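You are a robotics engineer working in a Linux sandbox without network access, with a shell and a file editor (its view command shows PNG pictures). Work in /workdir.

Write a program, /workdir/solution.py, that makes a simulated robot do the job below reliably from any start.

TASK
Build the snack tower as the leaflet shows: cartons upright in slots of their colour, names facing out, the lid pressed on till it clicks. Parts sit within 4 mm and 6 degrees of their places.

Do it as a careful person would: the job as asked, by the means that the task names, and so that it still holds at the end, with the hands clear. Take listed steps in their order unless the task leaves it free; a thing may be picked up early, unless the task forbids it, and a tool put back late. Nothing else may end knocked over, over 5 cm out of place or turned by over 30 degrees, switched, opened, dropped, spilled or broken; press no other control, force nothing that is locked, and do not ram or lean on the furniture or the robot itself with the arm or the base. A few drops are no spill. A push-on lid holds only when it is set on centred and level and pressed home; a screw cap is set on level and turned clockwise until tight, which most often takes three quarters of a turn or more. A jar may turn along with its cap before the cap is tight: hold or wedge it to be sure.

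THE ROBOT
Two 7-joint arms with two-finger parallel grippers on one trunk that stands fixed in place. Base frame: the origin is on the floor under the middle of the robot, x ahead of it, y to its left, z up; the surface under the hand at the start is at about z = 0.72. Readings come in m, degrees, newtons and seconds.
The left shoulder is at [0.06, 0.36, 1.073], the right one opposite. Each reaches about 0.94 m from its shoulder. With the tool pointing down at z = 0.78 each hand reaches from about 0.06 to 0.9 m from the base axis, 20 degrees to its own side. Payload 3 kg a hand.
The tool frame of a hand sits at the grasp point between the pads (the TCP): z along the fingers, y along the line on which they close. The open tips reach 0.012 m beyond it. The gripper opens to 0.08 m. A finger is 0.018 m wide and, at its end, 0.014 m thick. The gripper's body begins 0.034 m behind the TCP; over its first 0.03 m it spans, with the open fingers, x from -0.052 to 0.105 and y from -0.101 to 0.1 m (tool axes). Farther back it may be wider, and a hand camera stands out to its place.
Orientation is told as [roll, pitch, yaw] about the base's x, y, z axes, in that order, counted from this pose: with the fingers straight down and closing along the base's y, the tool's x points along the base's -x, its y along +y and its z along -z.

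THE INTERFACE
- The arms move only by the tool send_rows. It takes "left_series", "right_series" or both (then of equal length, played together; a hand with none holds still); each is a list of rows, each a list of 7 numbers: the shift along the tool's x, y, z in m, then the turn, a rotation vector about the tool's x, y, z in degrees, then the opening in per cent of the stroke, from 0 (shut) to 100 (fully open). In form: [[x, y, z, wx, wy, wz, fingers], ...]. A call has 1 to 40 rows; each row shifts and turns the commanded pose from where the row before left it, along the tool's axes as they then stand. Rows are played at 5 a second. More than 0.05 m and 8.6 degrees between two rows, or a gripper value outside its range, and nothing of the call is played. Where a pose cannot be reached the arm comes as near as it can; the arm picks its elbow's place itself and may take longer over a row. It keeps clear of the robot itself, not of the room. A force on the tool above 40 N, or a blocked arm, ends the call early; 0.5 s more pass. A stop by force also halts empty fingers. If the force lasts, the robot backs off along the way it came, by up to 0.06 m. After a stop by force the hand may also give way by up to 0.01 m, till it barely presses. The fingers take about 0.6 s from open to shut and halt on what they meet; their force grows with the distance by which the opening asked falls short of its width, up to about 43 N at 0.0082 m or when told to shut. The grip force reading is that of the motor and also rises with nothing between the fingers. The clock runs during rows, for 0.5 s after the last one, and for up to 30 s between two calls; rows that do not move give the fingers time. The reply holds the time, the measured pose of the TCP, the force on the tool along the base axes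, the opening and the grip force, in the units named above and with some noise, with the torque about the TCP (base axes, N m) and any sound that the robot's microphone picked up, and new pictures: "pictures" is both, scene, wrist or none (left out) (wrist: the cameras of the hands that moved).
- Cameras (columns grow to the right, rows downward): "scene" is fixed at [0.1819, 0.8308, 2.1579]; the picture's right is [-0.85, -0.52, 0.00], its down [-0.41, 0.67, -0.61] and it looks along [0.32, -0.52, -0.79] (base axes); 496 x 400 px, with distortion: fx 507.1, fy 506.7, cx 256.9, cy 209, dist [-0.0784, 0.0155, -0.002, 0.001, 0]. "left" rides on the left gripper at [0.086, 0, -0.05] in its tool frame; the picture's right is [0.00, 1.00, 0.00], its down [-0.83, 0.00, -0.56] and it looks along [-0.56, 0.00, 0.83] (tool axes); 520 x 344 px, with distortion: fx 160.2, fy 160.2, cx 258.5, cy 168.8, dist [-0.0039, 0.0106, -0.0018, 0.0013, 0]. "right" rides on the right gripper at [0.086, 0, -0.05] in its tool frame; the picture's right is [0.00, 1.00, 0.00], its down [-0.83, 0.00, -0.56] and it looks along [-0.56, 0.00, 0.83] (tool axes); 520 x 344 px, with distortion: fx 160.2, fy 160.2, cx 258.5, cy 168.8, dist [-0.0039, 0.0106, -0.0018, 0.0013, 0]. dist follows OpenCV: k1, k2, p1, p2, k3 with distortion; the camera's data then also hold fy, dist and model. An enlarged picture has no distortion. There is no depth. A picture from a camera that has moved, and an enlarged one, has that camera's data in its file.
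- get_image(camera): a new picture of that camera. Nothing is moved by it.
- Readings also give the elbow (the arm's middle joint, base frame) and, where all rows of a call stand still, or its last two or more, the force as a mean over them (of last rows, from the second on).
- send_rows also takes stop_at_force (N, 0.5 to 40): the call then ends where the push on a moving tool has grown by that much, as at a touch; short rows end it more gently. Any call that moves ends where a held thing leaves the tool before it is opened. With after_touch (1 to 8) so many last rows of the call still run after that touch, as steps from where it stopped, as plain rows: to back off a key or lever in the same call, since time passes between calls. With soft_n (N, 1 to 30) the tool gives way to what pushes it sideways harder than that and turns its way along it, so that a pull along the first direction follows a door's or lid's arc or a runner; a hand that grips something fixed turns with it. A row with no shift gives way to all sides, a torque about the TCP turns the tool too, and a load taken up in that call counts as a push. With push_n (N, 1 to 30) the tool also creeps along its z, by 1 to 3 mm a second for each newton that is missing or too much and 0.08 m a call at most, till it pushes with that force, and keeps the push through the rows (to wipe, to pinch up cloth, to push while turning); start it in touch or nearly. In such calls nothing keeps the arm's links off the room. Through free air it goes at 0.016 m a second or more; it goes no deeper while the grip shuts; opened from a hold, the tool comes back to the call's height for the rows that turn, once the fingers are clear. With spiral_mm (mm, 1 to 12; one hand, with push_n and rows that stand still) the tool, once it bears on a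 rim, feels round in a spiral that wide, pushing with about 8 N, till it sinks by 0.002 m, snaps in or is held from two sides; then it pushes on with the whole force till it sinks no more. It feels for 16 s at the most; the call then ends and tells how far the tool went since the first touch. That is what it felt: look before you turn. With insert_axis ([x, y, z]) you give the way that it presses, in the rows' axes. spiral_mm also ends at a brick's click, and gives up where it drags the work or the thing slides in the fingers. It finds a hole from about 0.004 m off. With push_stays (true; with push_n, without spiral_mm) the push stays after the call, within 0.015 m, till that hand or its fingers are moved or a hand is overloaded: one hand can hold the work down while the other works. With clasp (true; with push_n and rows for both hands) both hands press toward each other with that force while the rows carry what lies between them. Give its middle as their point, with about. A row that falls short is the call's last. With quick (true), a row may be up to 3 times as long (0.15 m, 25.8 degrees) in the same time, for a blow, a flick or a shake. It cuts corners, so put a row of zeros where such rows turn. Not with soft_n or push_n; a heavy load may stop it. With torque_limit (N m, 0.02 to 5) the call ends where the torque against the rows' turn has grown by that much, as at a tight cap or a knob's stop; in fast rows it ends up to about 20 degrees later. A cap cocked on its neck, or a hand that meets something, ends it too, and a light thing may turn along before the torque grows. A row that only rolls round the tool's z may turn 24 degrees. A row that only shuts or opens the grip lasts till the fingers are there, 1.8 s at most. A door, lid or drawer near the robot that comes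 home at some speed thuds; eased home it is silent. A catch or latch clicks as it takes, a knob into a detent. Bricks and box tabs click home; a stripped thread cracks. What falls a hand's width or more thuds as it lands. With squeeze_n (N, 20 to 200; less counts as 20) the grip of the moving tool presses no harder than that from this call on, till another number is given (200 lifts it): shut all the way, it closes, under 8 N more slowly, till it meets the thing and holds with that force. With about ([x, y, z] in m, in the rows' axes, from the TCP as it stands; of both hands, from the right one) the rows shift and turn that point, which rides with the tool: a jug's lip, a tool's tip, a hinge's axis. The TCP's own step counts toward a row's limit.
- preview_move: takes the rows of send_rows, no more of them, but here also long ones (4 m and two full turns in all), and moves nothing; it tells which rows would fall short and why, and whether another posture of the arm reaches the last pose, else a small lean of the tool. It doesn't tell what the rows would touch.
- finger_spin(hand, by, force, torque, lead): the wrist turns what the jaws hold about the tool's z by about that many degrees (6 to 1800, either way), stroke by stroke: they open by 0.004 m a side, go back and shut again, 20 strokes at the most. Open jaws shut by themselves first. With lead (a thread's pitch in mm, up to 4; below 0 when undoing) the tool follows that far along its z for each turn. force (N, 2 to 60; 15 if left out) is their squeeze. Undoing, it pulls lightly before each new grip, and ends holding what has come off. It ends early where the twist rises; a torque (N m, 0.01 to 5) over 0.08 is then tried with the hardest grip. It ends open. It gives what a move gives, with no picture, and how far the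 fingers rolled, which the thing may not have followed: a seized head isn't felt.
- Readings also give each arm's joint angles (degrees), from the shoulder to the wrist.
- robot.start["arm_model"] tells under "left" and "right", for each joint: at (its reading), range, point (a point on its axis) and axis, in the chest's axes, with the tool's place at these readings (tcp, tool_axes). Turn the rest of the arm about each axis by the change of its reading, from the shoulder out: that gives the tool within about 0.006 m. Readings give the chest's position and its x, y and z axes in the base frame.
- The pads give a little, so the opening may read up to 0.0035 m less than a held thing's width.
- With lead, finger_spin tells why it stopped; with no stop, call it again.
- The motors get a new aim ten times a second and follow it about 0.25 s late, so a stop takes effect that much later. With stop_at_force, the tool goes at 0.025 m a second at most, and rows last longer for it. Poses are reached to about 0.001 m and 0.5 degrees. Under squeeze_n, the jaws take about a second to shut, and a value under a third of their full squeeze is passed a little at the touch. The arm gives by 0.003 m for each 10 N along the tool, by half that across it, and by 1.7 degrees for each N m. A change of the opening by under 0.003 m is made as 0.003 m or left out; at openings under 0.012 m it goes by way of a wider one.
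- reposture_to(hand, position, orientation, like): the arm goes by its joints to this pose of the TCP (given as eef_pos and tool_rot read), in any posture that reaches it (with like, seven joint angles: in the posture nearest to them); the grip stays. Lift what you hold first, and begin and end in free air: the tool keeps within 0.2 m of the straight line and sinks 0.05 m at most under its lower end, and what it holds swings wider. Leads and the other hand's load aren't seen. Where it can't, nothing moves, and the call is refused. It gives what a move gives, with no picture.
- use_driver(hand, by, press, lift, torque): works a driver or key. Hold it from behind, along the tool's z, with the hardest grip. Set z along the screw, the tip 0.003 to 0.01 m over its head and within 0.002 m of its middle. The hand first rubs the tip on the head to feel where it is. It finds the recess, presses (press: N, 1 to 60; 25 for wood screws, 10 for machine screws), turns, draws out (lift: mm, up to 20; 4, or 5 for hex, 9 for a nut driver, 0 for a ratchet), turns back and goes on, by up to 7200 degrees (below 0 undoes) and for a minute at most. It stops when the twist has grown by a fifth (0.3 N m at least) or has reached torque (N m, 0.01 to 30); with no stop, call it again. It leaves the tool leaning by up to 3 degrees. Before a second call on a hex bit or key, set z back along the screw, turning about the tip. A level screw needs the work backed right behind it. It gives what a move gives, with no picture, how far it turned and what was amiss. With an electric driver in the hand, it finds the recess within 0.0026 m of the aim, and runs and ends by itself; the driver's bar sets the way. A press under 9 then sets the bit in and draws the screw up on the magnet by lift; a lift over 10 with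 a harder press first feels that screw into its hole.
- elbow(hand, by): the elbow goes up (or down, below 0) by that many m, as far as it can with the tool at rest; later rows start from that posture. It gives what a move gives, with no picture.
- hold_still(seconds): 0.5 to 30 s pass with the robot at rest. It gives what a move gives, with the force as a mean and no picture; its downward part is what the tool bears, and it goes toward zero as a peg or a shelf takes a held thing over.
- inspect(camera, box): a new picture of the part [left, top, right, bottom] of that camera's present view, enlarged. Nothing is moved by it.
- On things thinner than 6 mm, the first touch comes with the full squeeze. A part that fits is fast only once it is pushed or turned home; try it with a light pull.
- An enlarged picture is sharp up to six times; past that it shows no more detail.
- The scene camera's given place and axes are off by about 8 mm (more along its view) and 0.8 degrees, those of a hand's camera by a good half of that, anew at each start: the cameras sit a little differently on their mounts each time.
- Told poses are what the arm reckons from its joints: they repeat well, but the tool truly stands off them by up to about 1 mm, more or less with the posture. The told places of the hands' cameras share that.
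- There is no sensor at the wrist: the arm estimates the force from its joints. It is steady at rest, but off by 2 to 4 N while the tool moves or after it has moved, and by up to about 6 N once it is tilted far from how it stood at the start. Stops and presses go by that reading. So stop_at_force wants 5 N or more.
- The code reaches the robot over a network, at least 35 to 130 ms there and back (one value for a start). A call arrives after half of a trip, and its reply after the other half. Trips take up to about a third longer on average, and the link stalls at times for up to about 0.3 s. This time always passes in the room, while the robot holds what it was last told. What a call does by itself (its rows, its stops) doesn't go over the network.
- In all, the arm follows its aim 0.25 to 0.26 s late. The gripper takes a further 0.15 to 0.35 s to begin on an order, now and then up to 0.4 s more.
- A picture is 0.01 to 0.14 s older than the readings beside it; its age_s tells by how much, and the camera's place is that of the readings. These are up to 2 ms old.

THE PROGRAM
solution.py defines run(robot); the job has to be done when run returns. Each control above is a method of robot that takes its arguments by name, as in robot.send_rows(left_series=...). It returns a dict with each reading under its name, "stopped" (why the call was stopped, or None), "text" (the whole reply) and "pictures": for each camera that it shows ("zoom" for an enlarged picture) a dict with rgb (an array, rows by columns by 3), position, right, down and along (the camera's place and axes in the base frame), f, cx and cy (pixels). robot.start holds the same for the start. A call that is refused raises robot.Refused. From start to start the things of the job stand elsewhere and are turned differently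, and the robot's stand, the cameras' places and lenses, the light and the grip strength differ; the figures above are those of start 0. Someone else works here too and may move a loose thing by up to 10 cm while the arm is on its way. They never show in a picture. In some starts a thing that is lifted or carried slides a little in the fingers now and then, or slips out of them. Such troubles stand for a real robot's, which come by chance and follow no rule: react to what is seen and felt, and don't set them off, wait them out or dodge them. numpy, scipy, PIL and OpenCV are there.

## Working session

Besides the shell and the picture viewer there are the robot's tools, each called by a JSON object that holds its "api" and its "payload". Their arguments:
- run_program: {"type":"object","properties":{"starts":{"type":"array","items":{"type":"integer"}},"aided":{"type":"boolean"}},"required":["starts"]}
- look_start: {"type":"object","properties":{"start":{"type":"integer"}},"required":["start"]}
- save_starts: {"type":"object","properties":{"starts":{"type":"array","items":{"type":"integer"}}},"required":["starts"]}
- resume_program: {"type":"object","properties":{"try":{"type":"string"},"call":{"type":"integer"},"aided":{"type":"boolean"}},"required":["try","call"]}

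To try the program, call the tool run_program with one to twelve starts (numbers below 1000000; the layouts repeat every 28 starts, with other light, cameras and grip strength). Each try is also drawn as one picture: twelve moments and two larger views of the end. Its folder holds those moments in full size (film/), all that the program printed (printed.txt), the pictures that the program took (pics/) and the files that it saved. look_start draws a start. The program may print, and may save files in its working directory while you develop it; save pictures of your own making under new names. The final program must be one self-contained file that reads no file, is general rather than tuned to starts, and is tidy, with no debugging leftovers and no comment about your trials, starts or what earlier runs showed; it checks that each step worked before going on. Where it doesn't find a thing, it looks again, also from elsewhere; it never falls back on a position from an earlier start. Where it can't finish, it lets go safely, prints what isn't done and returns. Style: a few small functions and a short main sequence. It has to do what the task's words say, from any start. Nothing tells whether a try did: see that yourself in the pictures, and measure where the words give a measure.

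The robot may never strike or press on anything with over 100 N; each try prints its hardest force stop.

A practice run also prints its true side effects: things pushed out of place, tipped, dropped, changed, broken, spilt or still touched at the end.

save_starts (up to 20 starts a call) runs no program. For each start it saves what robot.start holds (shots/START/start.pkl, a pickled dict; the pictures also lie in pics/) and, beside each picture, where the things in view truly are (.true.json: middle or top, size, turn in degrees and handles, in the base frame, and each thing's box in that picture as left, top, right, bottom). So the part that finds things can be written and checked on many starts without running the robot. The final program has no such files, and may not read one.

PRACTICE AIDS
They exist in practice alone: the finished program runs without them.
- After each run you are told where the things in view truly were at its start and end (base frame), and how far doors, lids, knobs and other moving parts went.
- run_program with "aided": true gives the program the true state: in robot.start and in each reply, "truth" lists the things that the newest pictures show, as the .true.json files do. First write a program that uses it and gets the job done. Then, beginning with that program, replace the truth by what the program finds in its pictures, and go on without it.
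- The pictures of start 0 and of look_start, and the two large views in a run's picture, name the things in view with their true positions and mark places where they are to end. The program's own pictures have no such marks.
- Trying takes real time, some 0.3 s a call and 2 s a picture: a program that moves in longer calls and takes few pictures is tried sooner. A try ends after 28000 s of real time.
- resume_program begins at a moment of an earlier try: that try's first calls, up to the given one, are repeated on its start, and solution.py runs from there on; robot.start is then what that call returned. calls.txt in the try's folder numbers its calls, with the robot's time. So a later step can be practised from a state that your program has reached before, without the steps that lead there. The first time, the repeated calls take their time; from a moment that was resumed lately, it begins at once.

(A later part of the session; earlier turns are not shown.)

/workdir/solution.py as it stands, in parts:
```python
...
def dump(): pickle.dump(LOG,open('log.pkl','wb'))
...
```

View /workdir/v/a.png

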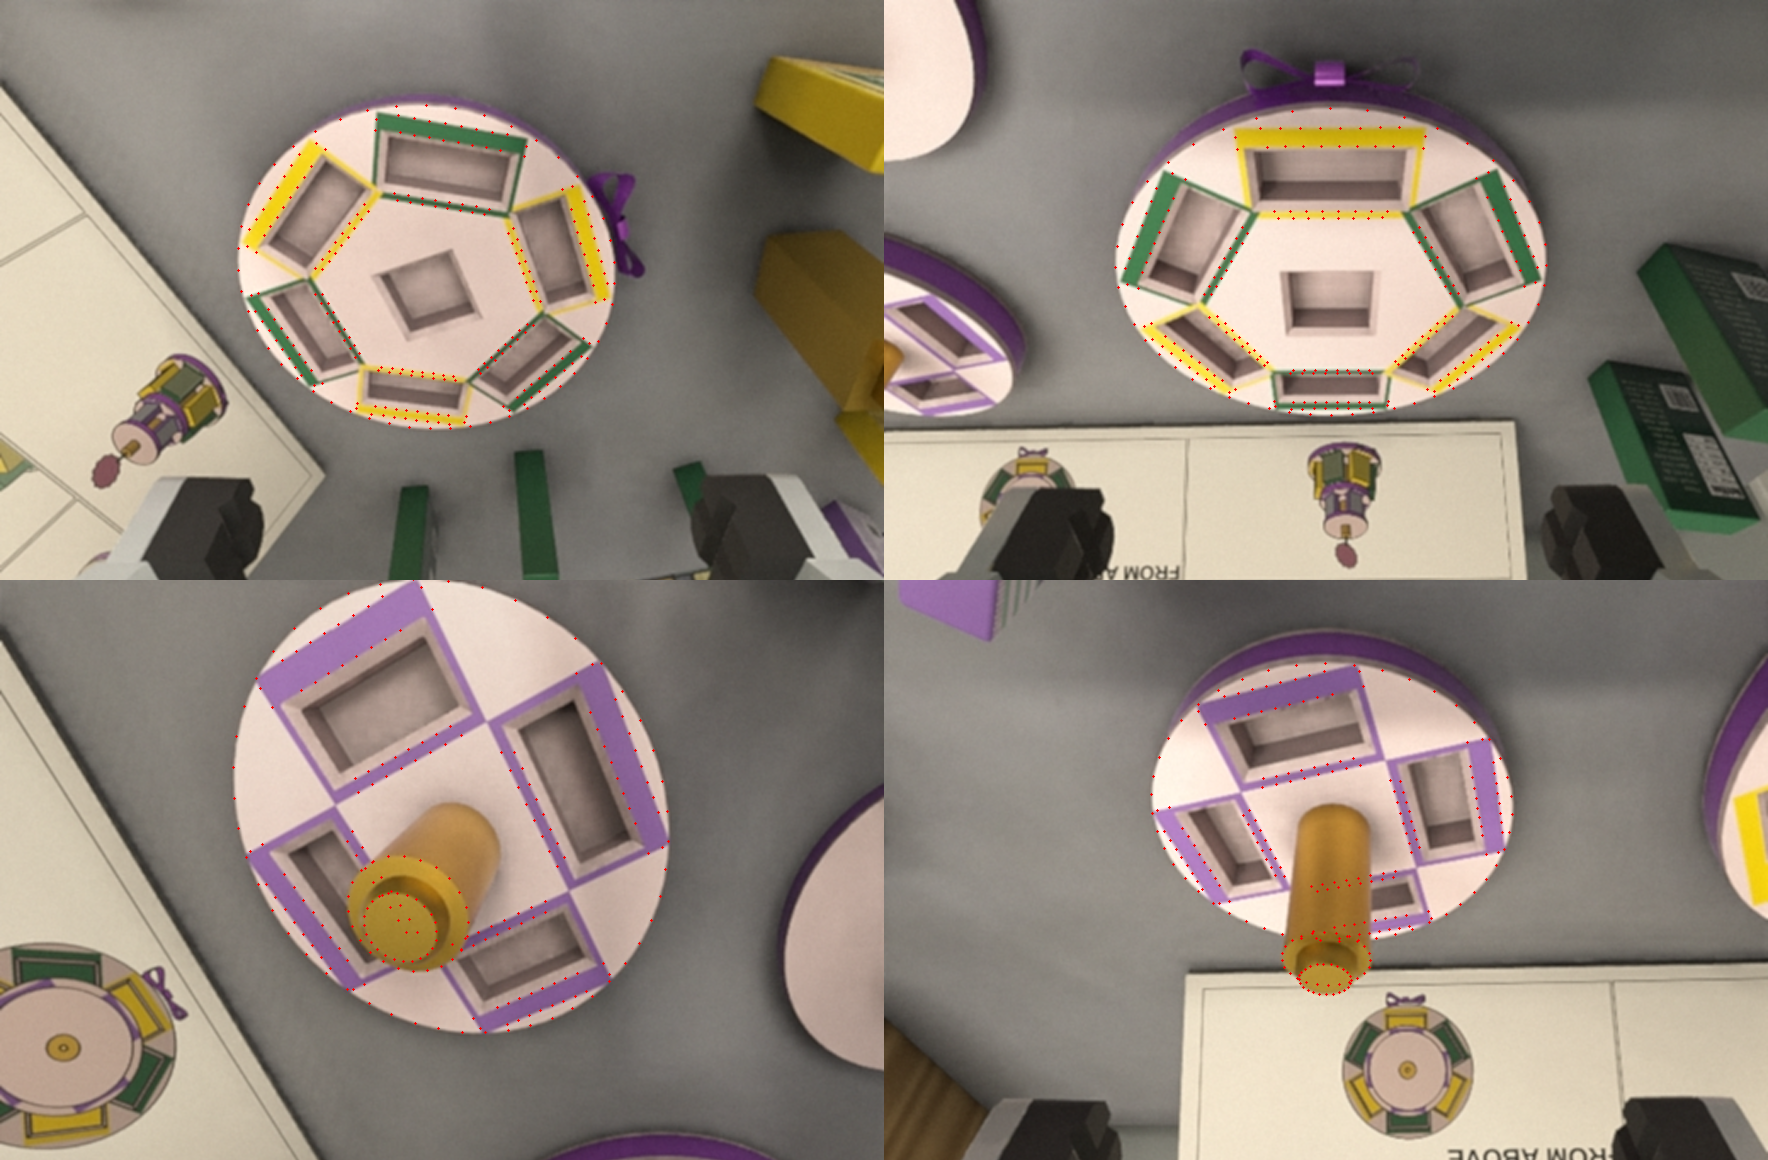

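```bash
cd /workdir; mkdir -p src; cat > src/10_geometry.py <<'E'
"""Builds the snack tower of the leaflet.

The hand cameras find the parts by colour and measure them by their edges. Each part is
gripped so that both its place on the table and its seat are in reach and clear of the rest,
measured again in the fingers, set in by feel and looked at once more.
"""
import cv2
import numpy as np
from scipy.ndimage import gaussian_filter1d
from scipy.optimize import least_squares
from scipy.spatial.transform import Rotation

# ---------------------------------------------------------------- geometry (metres, degrees)

TABLE = 0.72
UP = np.array([0.0, 0.0, 1.0])
DOWN = np.diag([-1.0, 1.0, -1.0, 1.0])


def frame(x=0.0, y=0.0, z=0.0, yaw=0.0, pitch=0.0, roll=0.0):
    pose = np.eye(4)
    pose[:3, :3] = Rotation.from_euler("xyz", [roll, pitch, yaw], degrees=True).as_matrix()
    pose[:3, 3] = x, y, z
    return pose


def nudge(change):
    """The pose of a shift followed by a rotation vector in radians."""
    pose = np.eye(4)
    pose[:3, :3] = Rotation.from_rotvec(change[3:]).as_matrix()
    pose[:3, 3] = change[:3]
    return pose


def inv(pose):
    return np.linalg.inv(pose)


def apply(pose, points):
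    """Points (n, 3) carried by one pose or by each of a stack of poses."""
    return points @ np.swapaxes(pose[..., :3, :3], -1, -2) + pose[..., None, :3, 3]


def unit(vectors):
    return vectors / np.maximum(np.linalg.norm(vectors, axis=-1, keepdims=True), 1e-12)


def dot(a, b):
    return (a * b).sum(-1, keepdims=True)


def raised(pose, height):
    return frame(z=height) @ pose


def yaw_of(pose):
    return np.degrees(np.arctan2(pose[1, 0] - pose[0, 1], pose[0, 0] + pose[1, 1]))


def wrap(angle, period=360):
    return (angle + period / 2) % period - period / 2


def apart(a, b):
    """Distance and angle between two poses."""
    step = inv(a) @ b
    return np.linalg.norm(step[:3, 3]), np.degrees(Rotation.from_matrix(step[:3, :3]).magnitude())


def distance(points, solids):
    """Signed distance of points from the nearest solid; a solid without depth is a cylinder."""
    nearest = np.ones(points.shape[:-1])
    for pose, (width, depth, bottom, top) in solids:
        x, y, z = np.moveaxis((points - pose[:3, 3]) @ pose[:3, :3], -1, 0)
        out = [np.maximum(bottom - z, z - top)]
        out += [abs(x) - width / 2, abs(y) - depth / 2] if depth else [np.hypot(x, y) - width / 2]
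        outside = np.sqrt(sum(np.maximum(d, 0) ** 2 for d in out))
        nearest = np.minimum(nearest, outside + np.minimum(np.maximum.reduce(out), 0))
    return nearest


# ---------------------------------------------------------------- the kit
# A part's frame stands in the middle of its foot; its name, or the tier's bow, faces along -y.

CARTONS = ("yellow", "green", "purple")
SHAPES = {  # solids as width, depth (None: round), bottom, top
    "large tier": [(0.184, None, 0, 0.022)],
    "yellow": [(0.052, 0.020, 0, 0.088)],
    "green": [(0.052, 0.020, 0, 0.088)],
    "column": [(0.036, 0.036, 0, 0.090), (0.022, 0.022, 0.090, 0.103)],
    "small tier": [(0.124, None, 0, 0.022), (0.026, None, 0.022, 0.078), (0.015, None, 0.078, 0.085)],
    "purple": [(0.038, 0.016, 0, 0.070)],
    "lid": [(0.108, None, 0, 0.012), (0.024, None, 0.012, 0.036)],
    "topper": [(0.0044, None, 0, 0.050), (0.040, 0.002, 0.053, 0.103), (0.056, 0.002, 0.064, 0.092)],
}
BOW = (frame(y=-0.1), (0.058, 0.022, 0, 0.022))
LARGE_SLOTS = [frame(yaw=yaw) @ frame(y=-0.065, z=0.006) for yaw in range(0, 360, 60)]
SMALL_SLOTS = [frame(yaw=yaw) @ frame(y=-0.039, z=0.006) for yaw in range(0, 360, 90)]
STEPS = {  # in the leaflet's order: what holds the part, its seats there, how deep it goes in
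    "yellow": ("large tier", LARGE_SLOTS[0::2], 0.016),
    "green": ("large tier", LARGE_SLOTS[1::2], 0.016),
    "column": ("large tier", [frame(z=0.006)], 0.016),
    "small tier": ("column", [frame(z=0.090)], 0.013),
    "purple": ("small tier", SMALL_SLOTS, 0.016),
    "lid": ("small tier", [frame(z=0.078)], 0.007),
    "topper": ("lid", [frame(z=0.010)], 0.026),
}
SYMMETRY = {"column": 4, "small tier": 4, "lid": 12, "topper": 2}
GRIPS = {  # height of the grip, and for each turn of the hand the width between the pads
    "yellow": (0.076, {0: 0.020, 90: 0.052, 180: 0.020, 270: 0.052}),
    "green": (0.076, {0: 0.020, 90: 0.052, 180: 0.020, 270: 0.052}),
    "column": (0.079, dict.fromkeys(range(0, 360, 90), 0.036)),
    "small tier": (0.062, dict.fromkeys(range(0, 360, 15), 0.026)),
    "purple": (0.059, {0: 0.016, 90: 0.038, 180: 0.016, 270: 0.038}),
    "lid": (0.029, dict.fromkeys(range(0, 360, 30), 0.024)),
    "topper": (0.090, {0: 0.002, 180: 0.002}),
}


class Part:
    def __init__(self, kind, pose):
        self.kind, self.pose = kind, pose
        self.seat = None  # the number of its seat once it is in the tower
        self.read = kind not in CARTONS  # whether it is known which side bears the name

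    def solids(self):
        bow = [(self.pose @ BOW[0], BOW[1])] if self.kind == "large tier" else []
        return [(self.pose, shape) for shape in SHAPES[self.kind]] + bow


E
cat > src/30_reach.py <<'E'
# ---------------------------------------------------------------- reach and clearance

UPPER_ARM, FOREARM, WRIST_OFFSET, HAND_LENGTH = 0.3266, 0.3928, 0.088, 0.207
LONGEST = 0.713  # from shoulder to wrist with the elbow still a little bent
PALM = [(0, y, -0.054, 0.021) for y in np.linspace(-0.081, 0.081, 11)]  # balls: x, y, z, radius
PALM += [(0, y, -0.085, 0.033) for y in np.linspace(-0.068, 0.068, 5)]
PALM += [(0, 0, -0.145, 0.06), (0, 0, -0.21, 0.06), (0.06, 0, -0.08, 0.018), (0.088, 0, -0.056, 0.023)]
FINGER = [(x, 0.0065, z, 0.0075) for x in (-0.003, 0.003) for z in (0.005, -0.004)]
FINGER += [(0, 0.011, -0.014, 0.0105), (0, 0.015, -0.026, 0.0125)]


def hand_balls(opening):
    fingers = [(x, side * (y + opening / 2), z, r) for x, y, z, r in FINGER for side in (-1, 1)]
    return np.array(PALM + fingers)


def posture(side, poses):
    """For tool poses, with the elbow up: wrist, elbow, spare reach, spare joint travel, last joint."""
    shoulder = np.array([0.06, 0.36 * side, 1.073])
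    axis = poses[..., :3, 2]
    knuckle = poses[..., :3, 3] - HAND_LENGTH * axis
    forearm = unit(knuckle - shoulder)
    for _ in range(6):
        offset = unit(forearm - dot(forearm, axis) * axis)
        wrist = knuckle - WRIST_OFFSET * offset
        span = np.linalg.norm(wrist - shoulder, axis=-1, keepdims=True)
        out = (wrist - shoulder) / span
        over = unit(UP - dot(UP, out) * out)
        along = (span ** 2 + UPPER_ARM ** 2 - FOREARM ** 2) / (2 * span)
        rise = np.sqrt(np.maximum(UPPER_ARM ** 2 - along ** 2, 0.002))
        slope = np.arctan2(rise, span - along) + np.radians(12.1)
        forearm = np.cos(slope) * out - np.sin(slope) * over
    roll = np.degrees(np.arccos(np.clip(dot(unit(np.cross(axis, forearm)), np.cross(over, -out)), -1, 1)))
    bend = np.degrees(np.arccos(np.clip(dot(forearm, axis), -1, 1)))
    spin = np.degrees(np.arctan2(-side * dot(offset, poses[..., :3, 1]), -dot(offset, poses[..., :3, 0])))
    spin = wrap(spin + 45)
    travel = np.minimum.reduce([100 - roll, bend, 164 - abs(spin)])
    return wrist, shoulder + along * out + rise * over, LONGEST - span[..., 0], travel[..., 0], spin[..., 0]


def clearance(side, poses, balls, solids):
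    """Least gap between the solids and the forearm or the balls that ride with the tool."""
    wrist, elbow = posture(side, poses)[:2]
    forearm = wrist[..., None, :] + np.linspace(0, 0.6, 4)[:, None] * (elbow - wrist)[..., None, :]
    gaps = distance(np.concatenate([apply(poses, balls[:, :3]), forearm], -2), solids)
    return (gaps - np.r_[balls[:, 3], [0.07] * 4]).min(-1)


def strain(side, poses):
    """Cost of poses near the end of the arm's reach or of a joint; infinite beyond."""
    reach, travel = posture(side, poses)[2:4]
    cost = np.maximum(1 - reach / 0.01, 0) + np.maximum(2 - travel / 20, 0)
    return np.where((reach < 0) | (travel < 15), np.inf, cost)


def effort(side, poses, opening, solids, rise=0.09):
    """Cost of coming straight down to each of the poses; infinite where that can't be done."""
    cost = np.maximum(strain(side, poses), strain(side, raised(poses, rise)))
    near = np.isfinite(cost)
    gap = clearance(side, poses[near], hand_balls(opening), solids)
    cost[near] += np.where(gap < 0.002, np.inf, 3 * np.maximum(1 - gap / 0.014, 0) ** 2)
    return cost


E
cat > src/50_plan.py <<'E'
# ---------------------------------------------------------------- planning

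SIDES = {"left": 1, "right": -1}
PICK_PLAY, RELEASE_PLAY = 0.013, 0.007  # how much wider than the part the fingers open


def grips(kind):
    """Ways to hold a standing part, for each width: tool poses in its frame and their cost."""
    height, widths = GRIPS[kind]
    tilts = np.arange(-40, 41, 10)
    for width in sorted(set(widths.values())):
        turns = [turn for turn in widths if widths[turn] == width]
        holds = np.array([frame(z=height, yaw=turn, pitch=tilt) @ DOWN for turn in turns for tilt in tilts])
        yield width, holds, np.tile((tilts / 22) ** 2, len(turns))


def transfers(kind, starts, ends, solids):
    """For each pair of start and end pose: the least cost, and the arm, hold and width for it."""
    costs, ways = [], []
    for name, side in SIDES.items():
        for width, holds, cost in grips(kind):
            take = effort(side, starts[:, None] @ holds, width + PICK_PLAY, solids)
            give = effort(side, ends[:, None] @ holds, width + RELEASE_PLAY, solids)
            costs.append(take[:, None] + give + cost)
            ways += [(name, hold, width) for hold in holds]
    costs = np.concatenate(costs, -1)
    return costs.min(-1), costs.argmin(-1), ways


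E
cat > dev/plan_test.py <<'E'
import sys,time;sys.path.insert(0,'/workdir')
for f in ('10_geometry','30_reach','50_plan'): exec(open(f'/workdir/src/{f}.py').read())
from lay import truth
# check the posture model against readings
import pickle
for l in pickle.load(open('runs/005_start0/log.pkl','rb'))[::2]+pickle.load(open('runs/006_start4/log.pkl','rb'))[3:7:3]:
    P=frame(*l['pos'],l['rot'][2],l['rot'][1],l['rot'][0])@DOWN
    w,e,re,tr,sp=posture(SIDES[l['hand']],P);print(l['hand'],l['q'],round(float(re),3),round(float(tr)),round(float(sp)-45))
table=[(frame(),(4,4,0,TABLE))]
# reach map of the tier: worst slot cost
for yaw in (-90,-75,-62,-3,90):
  print('yaw',yaw)
  for x in (0.73,0.75,0.765,0.78,0.805):
    row=[]
    for y in (-0.1,-0.06,-0.03,0,0.03):
        L=Part('large tier',frame(x,y,TABLE,yaw));S=np.array([L.pose@s for s in LARGE_SLOTS])
        sol=table+L.solids();c=[]
        for i in range(6):
            others=[(S[j],SHAPES['green'][0]) for j in range(6) if j!=i and i%2 and j%2==0]
            c.append(min((effort(sd,S[i]@h,w+RELEASE_PLAY,sol+others)+k).min() for sd in(1,-1) for w,h,k in grips('green')))
        row.append(max(c))
    print('  ',x,np.round(row,1))
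E
python3 dev/plan_test.py
```

```text
right [4.1, -9.7, 2.8, 128.3, 0.5, 61.4, 6.5] 0.255 61 7
right [17.5, 30.0, 5.4, 74.8, -2.8, 75.3, 22.9] 0.056 75 21
right [18.7, 56.1, 5.4, 54.0, -4.8, 70.1, 23.3] 0.014 70 22
right [28.3, 51.0, -6.3, 63.1, 5.6, 66.1, 92.0] 0.029 25 94
right [4.4, 47.7, 23.3, 72.7, -18.9, 63.6, -65.6] 0.051 62 -75
right [2.5, 54.5, 4.0, 63.0, -3.6, 62.5, 6.2] 0.029 62 5
right [12.9, 48.3, -7.4, 74.3, 6.5, 57.9, 74.3] 0.054 42 77
left [20.4, 2.4, -8.0, 119.0, 58.7, 61.2, -108.9] 0.212 42 -109
left [20.8, 2.6, -8.8, 118.9, 59.0, 61.8, -108.9] 0.212 41 -109
yaw -90
   0.73 [0.  0.2 0.7 1.4 0.7]
   0.75 [0.3 1.3 2.6 inf 2.6]
   0.765 [1.6 inf inf inf inf]
   0.78 [inf inf inf inf inf]
   0.805 [inf inf inf inf inf]
yaw -75
   0.73 [0.  0.8 0.8 0.2 0.2]
   0.75 [inf 4.  1.9 1.  0.8]
   0.765 [inf inf 4.3 2.2 1.4]
   0.78 [inf inf inf 4.6 2.6]
   0.805 [inf inf inf inf inf]
yaw -62
   0.73 [0.  0.8 0.2 0.2 0.2]
   0.75 [2.6 1.4 0.8 0.5 0.9]
   0.765 [4.9 2.2 1.5 0.8 0.9]
   0.78 [inf 4.6 2.3 1.8 1.7]
   0.805 [inf inf inf 4.6 4.5]
yaw -3
   0.73 [0.  0.2 0.2 0.2 0.2]
   0.75 [0.2 0.2 0.8 0.6 0.9]
   0.765 [0.2 1.2 1.  0.8 0.8]
   0.78 [1.2 1.  1.7 2.  2.2]
   0.805 [1.4 2.6 inf 4.2 4.9]
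yaw 90
   0.73 [0.  0.2 0.2 0.3 0.2]
   0.75 [0.2 0.2 0.8 0.9 0.8]
   0.765 [0.2 1.  0.9 1.6 0.9]
   0.78 [1.  1.1 1.6 2.5 1.6]
   0.805 [2.2 2.7 4.3 inf 4.3]
```

```bash
cd /workdir; cat > src/40_arm.py <<'E'
# ---------------------------------------------------------------- moving


def glide(side, start, end, step=0.03, turn=7.5):
    """Poses from start to end; the hand turns the way round that its last joint allows."""
    yaws = [yaw_of(pose @ DOWN) for pose in (start, end)]
    leans = [Rotation.from_matrix((pose @ DOWN @ frame(yaw=-yaw))[:3, :3]).as_rotvec()
             for pose, yaw in zip((start, end), yaws)]
    spin = side * (posture(side, end)[4] - posture(side, start)[4])
    spin += wrap(yaws[1] - yaws[0] - spin)
    shift, lean = end[:3, 3] - start[:3, 3], leans[1] - leans[0]
    angle = np.hypot(spin, np.degrees(np.linalg.norm(lean)))
    count = int(max(np.linalg.norm(shift) / step, angle / turn)) + 1
    return [nudge(np.r_[start[:3, 3] + t * shift, leans[0] + t * lean]) @ frame(yaw=yaws[0] + t * spin) @ DOWN
            for t in np.arange(1, count + 1) / count]


def within_reach(side, poses):
    """The poses, drawn toward the shoulder where they lie too far out."""
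    poses = np.array(poses)
    for _ in range(3):
        inward = unit([0.06, 0.36 * side] - poses[:, :2, 3])
        poses[:, :2, 3] += inward * np.maximum(-posture(side, poses)[2], 0)[:, None]
    return poses


def route(side, start, end, balls, solids):
    """Up, across and down, at the least height that keeps the hand and its load clear."""
    wanted = min(0.025, *clearance(side, np.array([start, end]), balls, solids)) - 0.001
    near = np.linalg.norm(start[:2, 3] - end[:2, 3]) < 0.012 and apart(start, end)[1] < 8
    lowest = max(start[2, 3], end[2, 3])
    best = None
    for height in np.arange(lowest, max(lowest, 1.16) + 0.001, 0.02):
        tops = [raised(pose, height - pose[2, 3]) for pose in (start, end)]
        gap = clearance(side, within_reach(side, glide(side, *tops, 0.01, 4)), balls, solids).min()
        if best is None or gap > best[0] + 0.003:
            best = gap, tops
        if gap >= (wanted if near else 0.02):
            break
    corners = [start, *best[1], end]
    legs = [glide(side, a, b) for a, b in zip(corners, corners[1:]) if not np.allclose(a, b, atol=1e-4)]
    return list(within_reach(side, [pose for leg in legs for pose in leg + leg[-1:]] + [end])[:-1]) or [end]


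class Arm:
    def __init__(self, robot, name):
        self.robot, self.name, self.side = robot, name, SIDES[name]
        self.reply = robot.start
        self.aim, self.opening = self.pose(), self.gap()
        self.mount = np.eye(4)  # how the camera truly sits against its told place
        self.load = np.zeros((0, 4))  # balls of what the hand carries
        self.home = frame(0.32, 0.45 * self.side, 1.1) @ DOWN

    def pose(self):
        roll, pitch, yaw = self.reply[self.name + "_tool_rot"]
        return frame(*self.reply[self.name + "_eef_pos"], yaw, pitch, roll) @ DOWN

    def gap(self):
        return self.reply[self.name + "_finger_gap"]

    def play(self, poses, **options):
        """Sends the tool through the poses; tells whether it got through without a stop."""
        rows = []
        for a, b in zip([self.aim, *poses], poses):
            step = inv(a) @ b
            turn = Rotation.from_matrix(step[:3, :3]).as_rotvec(degrees=True)
            rows.append(np.r_[step[:3, 3], turn, np.clip(self.opening / 0.0008, 0, 100)].tolist())
        for first in range(0, len(rows), 40):
            self.reply = self.robot.send_rows(**{self.name + "_series": rows[first:first + 40]}, **options)
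            if self.reply["stopped"]:
                self.aim = self.pose()
                return False
        off = inv(poses[-1]) @ self.pose()
        off = np.r_[off[:3, 3], Rotation.from_matrix(off[:3, :3]).as_rotvec()]
        self.aim = poses[-1] @ nudge(off * (1 if np.linalg.norm(off[:3]) > 0.002 else 0.25))
        return True

    def slide(self, end, step=0.02, **options):
        """A straight move."""
        return self.play(glide(self.side, self.aim, end, step, step * 350) + [end], **options)

    def fingers(self, opening, **options):
        self.opening = opening
        self.play([self.aim], **options)

    def travel(self, end, solids):
        balls = np.vstack([hand_balls(self.gap()), self.load])
        return self.play(route(self.side, self.aim, end, balls, solids))


E
sed -i 's/^SIDES = .*$//' src/50_plan.py; sed -i 's/^UPPER_ARM, FOREARM/SIDES = {"left": 1, "right": -1}\nUPPER_ARM, FOREARM/' src/30_reach.py
cat > dev/collect.py <<'E'
import pickle
def run(robot):
    LOG=[]
    T=robot.start['truth']
    t=[t for t in T if 'large' in t['name']][0]
    L=frame(*t['centre'][:2],TABLE,t['yaw'])@frame(y=0.009)
    arms={n:Arm(robot,n) for n in SIDES}
    blind=[(frame(),(4,4,0,0.99))]
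    truth={(t['name'],tuple(t['centre'])):t for t in T}
    def keep(a,tag,box):
        r=robot.inspect(camera=a.name,box=box)
        for t in r.get('truth') or []: truth[(t['name'],tuple(t['centre']))]=t
        LOG.append(dict(tag=tag,hand=a.name,pic=r['pictures']['zoom'],tool=a.pose(),truth=r.get('truth'),q=a.reply[a.name+'_joint angles']))
    arms['right'].travel(arms['right'].home,blind)
    for a in arms.values():
        s=a.side
        for x,y,yaw in [(0.52,0.28,0),(0.6,0.06,0),(0.75,0.08,-150),(0.8,0.3,-180)]:
            ok=a.travel(frame(x,y*s,1.04,yaw*s)@DOWN,blind)
            keep(a,'survey',[0,0,520,344])
            print(a.name,ok,np.round(apart(a.pose(),frame(x,y*s,1.04,yaw*s)@DOWN),4),a.reply[a.name+'_joint angles'])
        for yaw in (-140,-60,20):
            for back in np.arange(0,0.2,0.01):
                P=frame(*(L[:2,3]+back*unit([0.06,0.36*s]-L[:2,3])),0.93,yaw*s)@DOWN@frame(x=-0.03)
                if posture(s,P)[2]>0.01: break
            ok=a.travel(P,[(frame(),(4,4,0,0.85))])
            c=(inv(a.pose()@frame(0.086,0,-0.05))@np.r_[L[:2,3],0.742,1])[:3];c=np.array([[0,1,0],[-.828,0,-.561],[-.561,0,.828]])@c
            u,v=np.clip(258.5+160*c[0]/c[2],140,380),np.clip(169+160*c[1]/c[2],93,251)
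            keep(a,'tier',[int(u-140),int(v-93),int(u+140),int(v+93)])
            print(a.name,ok,back,np.round(apart(a.pose(),P),4),a.reply[a.name+'_joint angles'])
        a.travel(a.home,blind)
    pickle.dump(dict(log=LOG,truth=list(truth.values()),start=T),open('log.pkl','wb'))
E
cat src/10* src/30* src/40* dev/collect.py > solution.py
```

```text
(no output)
```

{"api": "run_program", "payload": {"starts": [1,2,3,5,6,7,8,9,10,11,12,13], "aided": true}}

```text
start 1: the program ran to its end; ended at 62 s after 31 calls; force stops 0; side effects: none; picture: runs/009_start1/film.png
truly, at the start (base frame, m): large round tier middle [0.796, -0.02, 0.731], turned -90.0 degrees; yellow wafer carton middle [0.667, 0.19, 0.764], turned 92.0 degrees; green cracker carton middle [0.838, 0.265, 0.764], turned -73.0 degrees; yellow wafer carton middle [0.784, 0.208, 0.764], turned -120.0 degrees; green cracker carton middle [0.737, 0.132, 0.764], turned 175.0 degrees; yellow wafer carton middle [0.719, 0.256, 0.764], turned -145.0 degrees; green cracker carton middle [0.601, 0.002, 0.764], turned -66.0 degrees; gold square column middle [0.897, 0.137, 0.771], turned 105.0 degrees; small round tier middle [0.827, -0.316, 0.762], turned -85.0 degrees; purple sweet carton middle [0.673, -0.388, 0.755], turned 166.0 degrees; purple sweet carton middle [0.732, -0.173, 0.755], turned 62.0 degrees; purple sweet carton middle [0.647, -0.084, 0.755], turned -34.0 degrees; purple sweet carton middle [0.599, -0.347, 0.755], turned -70.0 degrees; pink thank-you topper middle [0.676, -0.295, 0.78], turned -90.0 degrees; round lid with gold knob middle [0.629, -0.177, 0.738], turned -89.0 degrees; banknote on a skewer middle [0.652, -0.45, 0.849], turned -90.0 degrees
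truly, at the end (base frame, m): large round tier middle [0.796, -0.02, 0.731], turned -90.0 degrees; yellow wafer carton middle [0.667, 0.19, 0.764], turned 92.0 degrees; green cracker carton middle [0.838, 0.265, 0.764], turned -73.0 degrees; yellow wafer carton middle [0.784, 0.208, 0.764], turned -120.0 degrees; green cracker carton middle [0.737, 0.132, 0.764], turned 175.0 degrees; yellow wafer carton middle [0.719, 0.256, 0.764], turned -145.0 degrees; green cracker carton middle [0.601, 0.002, 0.764], turned -66.0 degrees; gold square column middle [0.897, 0.137, 0.771], turned 105.0 degrees; small round tier middle [0.827, -0.316, 0.762], turned -85.0 degrees; purple sweet carton middle [0.673, -0.388, 0.755], turned 166.0 degrees; purple sweet carton middle [0.732, -0.173, 0.755], turned 62.0 degrees; purple sweet carton middle [0.647, -0.084, 0.755], turned -34.0 degrees; purple sweet carton middle [0.599, -0.347, 0.755], turned -70.0 degrees; pink thank-you topper middle [0.676, -0.295, 0.78], turned -90.0 degrees; round lid with gold knob middle [0.629, -0.177, 0.738], turned -89.0 degrees; banknote on a skewer middle [0.592, -0.495, 0.849], turned -90.0 degrees
left True [0.0002 0.1   ] [7.4, -11.7, 2.4, 136.7, 0.6, 55.0, 9.5]
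left True [0.0008 0.1414] [17.6, 13.7, 12.5, 105.6, -3.4, 61.1, 31.5]
left True [0.0009 0.2828] [4.9, 42.8, 27.9, 64.1, -19.0, 77.6, -119.6]
left True [0.0007 0.1   ] [-14.2, 42.2, 29.8, 65.9, -20.0, 76.7, -166.4]
left True 0.04 [0.0003 0.2236] [17.1, 57.7, 23.2, 53.0, -20.6, 72.5, -103.6]
left True 0.08 [0.0004 0.1   ] [21.9, 54.8, 11.5, 55.6, -9.9, 70.3, -28.1]
left True 0.07 [0.0005 0.374 ] [25.9, 55.9, -0.9, 52.9, 0.9, 71.0, 45.4]
right True [0.0003 0.1   ] [-1.1, -11.9, 10.7, 136.5, 2.7, 55.2, 7.8]
right True [0.0008 0.1733] [10.1, 14.4, 20.5, 105.4, -5.7, 61.3, 32.7]
right True [0.0009 0.2236] [1.0, 44.1, 34.4, 64.3, -23.9, 78.2, -117.6]
right True [0.0005 0.1732] [-19.4, 44.6, 38.9, 65.6, -26.7, 78.1, -163.6]
right True 0.02 [0.0007 0.2   ] [11.7, 59.5, 29.6, 51.7, -26.1, 74.1, -104.5]
right True 0.06 [0.0009 0.1414] [14.9, 56.7, 20.7, 54.0, -18.0, 71.9, -27.6]
right True 0.06 [0.0004 0.3743] [18.4, 53.8, 8.0, 57.0, -6.6, 69.4, 45.6]

start 2: the program ran to its end; ended at 65 s after 31 calls; force stops 0; side effects: none; picture: runs/009_start2/film.png
truly, at the start (base frame, m): large round tier middle [0.746, 0.08, 0.731], turned -90.0 degrees; yellow wafer carton middle [0.691, 0.209, 0.764], turned -2.0 degrees; green cracker carton middle [0.53, 0.341, 0.764], turned 26.0 degrees; yellow wafer carton middle [0.607, 0.223, 0.764], turned -1.0 degrees; green cracker carton middle [0.572, 0.167, 0.764], turned 21.0 degrees; yellow wafer carton middle [0.784, 0.317, 0.764], turned 124.0 degrees; green cracker carton middle [0.627, 0.307, 0.764], turned -132.0 degrees; gold square column middle [0.828, 0.235, 0.771], turned -19.0 degrees; small round tier middle [0.77, -0.149, 0.762], turned -10.0 degrees; purple sweet carton middle [0.553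, 0.022, 0.755], turned 14.0 degrees; purple sweet carton middle [0.789, -0.051, 0.755], turned 172.0 degrees; purple sweet carton middle [0.509, 0.1, 0.755], turned -175.0 degrees; purple sweet carton middle [0.611, -0.276, 0.755], turned -110.0 degrees; pink thank-you topper middle [0.626, -0.195, 0.78], turned -90.0 degrees; round lid with gold knob middle [0.597, -0.077, 0.738], turned -90.0 degrees; banknote on a skewer middle [0.602, -0.35, 0.849], turned -90.0 degrees
truly, at the end (base frame, m): large round tier middle [0.746, 0.08, 0.731], turned -90.0 degrees; yellow wafer carton middle [0.691, 0.209, 0.764], turned -2.0 degrees; green cracker carton middle [0.53, 0.341, 0.764], turned 26.0 degrees; yellow wafer carton middle [0.607, 0.223, 0.764], turned -1.0 degrees; green cracker carton middle [0.572, 0.167, 0.764], turned 21.0 degrees; yellow wafer carton middle [0.784, 0.317, 0.764], turned 124.0 degrees; green cracker carton middle [0.627, 0.307, 0.764], turned -132.0 degrees; gold square column middle [0.828, 0.235, 0.771], turned -19.0 degrees; small round tier middle [0.77, -0.149, 0.762], turned -10.0 degrees; purple sweet carton middle [0.553, 0.022, 0.755], turned 14.0 degrees; purple sweet carton middle [0.789, -0.051, 0.755], turned 172.0 degrees; purple sweet carton middle [0.509, 0.1, 0.755], turned -175.0 degrees; purple sweet carton middle [0.611, -0.276, 0.755], turned -110.0 degrees; pink thank-you topper middle [0.626, -0.195, 0.78], turned -90.0 degrees; round lid with gold knob middle [0.597, -0.077, 0.738], turned -90.0 degrees; banknote on a skewer middle [0.542, -0.395, 0.849], turned -90.0 degrees
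left True [0.0004 0.    ] [5.3, -11.7, 4.4, 136.6, 1.1, 55.1, 9.1]
left True [0.0005 0.    ] [15.7, 14.0, 14.4, 105.4, -4.0, 61.1, 31.7]
left True [0.0005 0.1414] [3.7, 42.8, 29.5, 64.7, -20.1, 77.4, -119.1]
left True [0.0007 0.3   ] [-15.0, 42.6, 31.3, 65.6, -21.1, 77.1, -165.8]
left True 0.0 [0.0005 0.1   ] [5.5, 45.1, 26.1, 76.6, -20.5, 63.0, -105.8]
left True 0.0 [0.0005 0.1733] [16.4, 52.1, 11.8, 60.4, -10.1, 68.4, -32.6]
left True 0.0 [0.0006 0.2236] [21.1, 50.7, -1.1, 62.1, 1.1, 67.1, 39.9]
right True [0.0009 0.    ] [5.4, -11.8, 4.2, 136.6, 1.1, 55.2, 8.9]
right True [0.0007 0.    ] [15.8, 13.8, 14.3, 105.6, -3.9, 61.1, 31.5]
right True [0.001  0.3316] [3.8, 42.9, 29.4, 64.4, -19.8, 77.6, -119.2]
right True [0.0007 0.2   ] [-14.9, 42.4, 31.1, 65.9, -21.2, 76.9, -166.0]
right True 0.03 [0.0006 0.1732] [21.4, 57.5, 25.0, 53.8, -22.0, 72.4, -97.6]
right True 0.07 [0.0007 0.1414] [26.0, 53.9, 13.1, 57.5, -11.2, 69.6, -22.2]
right True 0.06 [0.0004 0.3001] [30.3, 53.9, 0.5, 56.4, -0.4, 69.4, 50.5]

start 3: the program ran to its end; ended at 64 s after 31 calls; force stops 0; side effects: none; picture: runs/009_start3/film.png
truly, at the start (base frame, m): large round tier middle [0.755, -0.103, 0.731], turned -3.0 degrees; yellow wafer carton middle [0.577, 0.124, 0.764], turned -70.0 degrees; green cracker carton middle [0.649, 0.103, 0.764], turned 68.0 degrees; yellow wafer carton middle [0.802, 0.049, 0.764], turned -63.0 degrees; green cracker carton middle [0.583, 0.05, 0.764], turned 101.0 degrees; yellow wafer carton middle [0.599, -0.109, 0.764], turned 38.0 degrees; green cracker carton middle [0.894, 0.102, 0.764], turned 62.0 degrees; gold square column middle [0.609, -0.19, 0.771], turned -107.0 degrees; small round tier middle [0.79, -0.41,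 0.762], turned 165.0 degrees; purple sweet carton middle [0.807, -0.241, 0.755], turned -22.0 degrees; purple sweet carton middle [0.741, -0.253, 0.755], turned -25.0 degrees; purple sweet carton middle [0.669, -0.428, 0.755], turned -46.0 degrees; purple sweet carton middle [0.809, -0.298, 0.755], turned -166.0 degrees; pink thank-you topper middle [0.626, -0.395, 0.78], turned -90.0 degrees; round lid with gold knob middle [0.607, -0.288, 0.738], turned -90.0 degrees; banknote on a skewer middle [0.542, -0.595, 0.849], turned -90.0 degrees
truly, at the end (base frame, m): large round tier middle [0.755, -0.103, 0.731], turned -3.0 degrees; yellow wafer carton middle [0.577, 0.124, 0.764], turned -70.0 degrees; green cracker carton middle [0.649, 0.103, 0.764], turned 68.0 degrees; yellow wafer carton middle [0.802, 0.049, 0.764], turned -63.0 degrees; green cracker carton middle [0.583, 0.05, 0.764], turned 101.0 degrees; yellow wafer carton middle [0.599, -0.109, 0.764], turned 38.0 degrees; green cracker carton middle [0.894, 0.102, 0.764], turned 62.0 degrees; gold square column middle [0.609, -0.19, 0.771], turned -107.0 degrees; small round tier middle [0.79, -0.41, 0.762], turned 165.0 degrees; purple sweet carton middle [0.807, -0.241, 0.755], turned -22.0 degrees; purple sweet carton middle [0.741, -0.253, 0.755], turned -25.0 degrees; purple sweet carton middle [0.669, -0.428, 0.755], turned -46.0 degrees; purple sweet carton middle [0.809, -0.298, 0.755], turned -166.0 degrees; pink thank-you topper middle [0.626, -0.395, 0.78], turned -90.0 degrees; round lid with gold knob middle [0.607, -0.288, 0.738], turned -90.0 degrees; banknote on a skewer middle [0.542, -0.595, 0.849], turned -90.0 degrees
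left True [0.0005 0.    ] [9.8, -11.7, 0.1, 136.6, 0.0, 55.1, 9.9]
left True [0.0008 0.    ] [19.7, 13.8, 10.2, 105.4, -2.8, 61.0, 31.0]
left True [0.0002 0.1414] [5.6, 42.0, 26.2, 65.0, -17.5, 76.8, -120.2]
left True [0.0006 0.3316] [-13.3, 41.6, 28.0, 66.1, -18.5, 76.4, -167.1]
left True 0.04 [0.0008 0.1733] [23.2, 57.0, 22.9, 54.2, -20.1, 72.1, -97.4]
left True 0.07 [0.0008 0.245 ] [28.6, 57.5, 11.0, 50.6, -9.7, 72.9, -22.4]
left True 0.07 [0.0006 0.2   ] [31.9, 53.2, -1.1, 57.6, 0.9, 69.2, 51.2]
right True [0.0007 0.1   ] [-38.9, -17.2, 46.9, 136.3, 15.0, 56.6, -1.5]
right True [0.0007 0.1   ] [-22.3, 23.3, 57.9, 104.8, -21.9, 64.1, 43.5]
right True [2.000e-04 2.449e-01] [-12.5, 56.9, 65.4, 62.8, -49.8, 86.4, -108.3]
right True [0.0006 0.4357] [-30.8, 58.0, 67.7, 63.0, -51.7, 87.6, -154.9]
right True 0.0 [0.0005 0.2236] [-16.0, 59.8, 61.3, 76.1, -52.0, 73.6, -93.6]
right True 0.0 [0.0004 0.1414] [-5.2, 61.1, 50.4, 61.4, -44.2, 74.9, -20.8]
right True 0.0 [0.0005 0.2236] [-3.5, 56.4, 39.6, 62.8, -34.0, 71.2, 53.2]

start 5: the program ran to its end; ended at 64 s after 31 calls; force stops 0; side effects: none; picture: runs/009_start5/film.png
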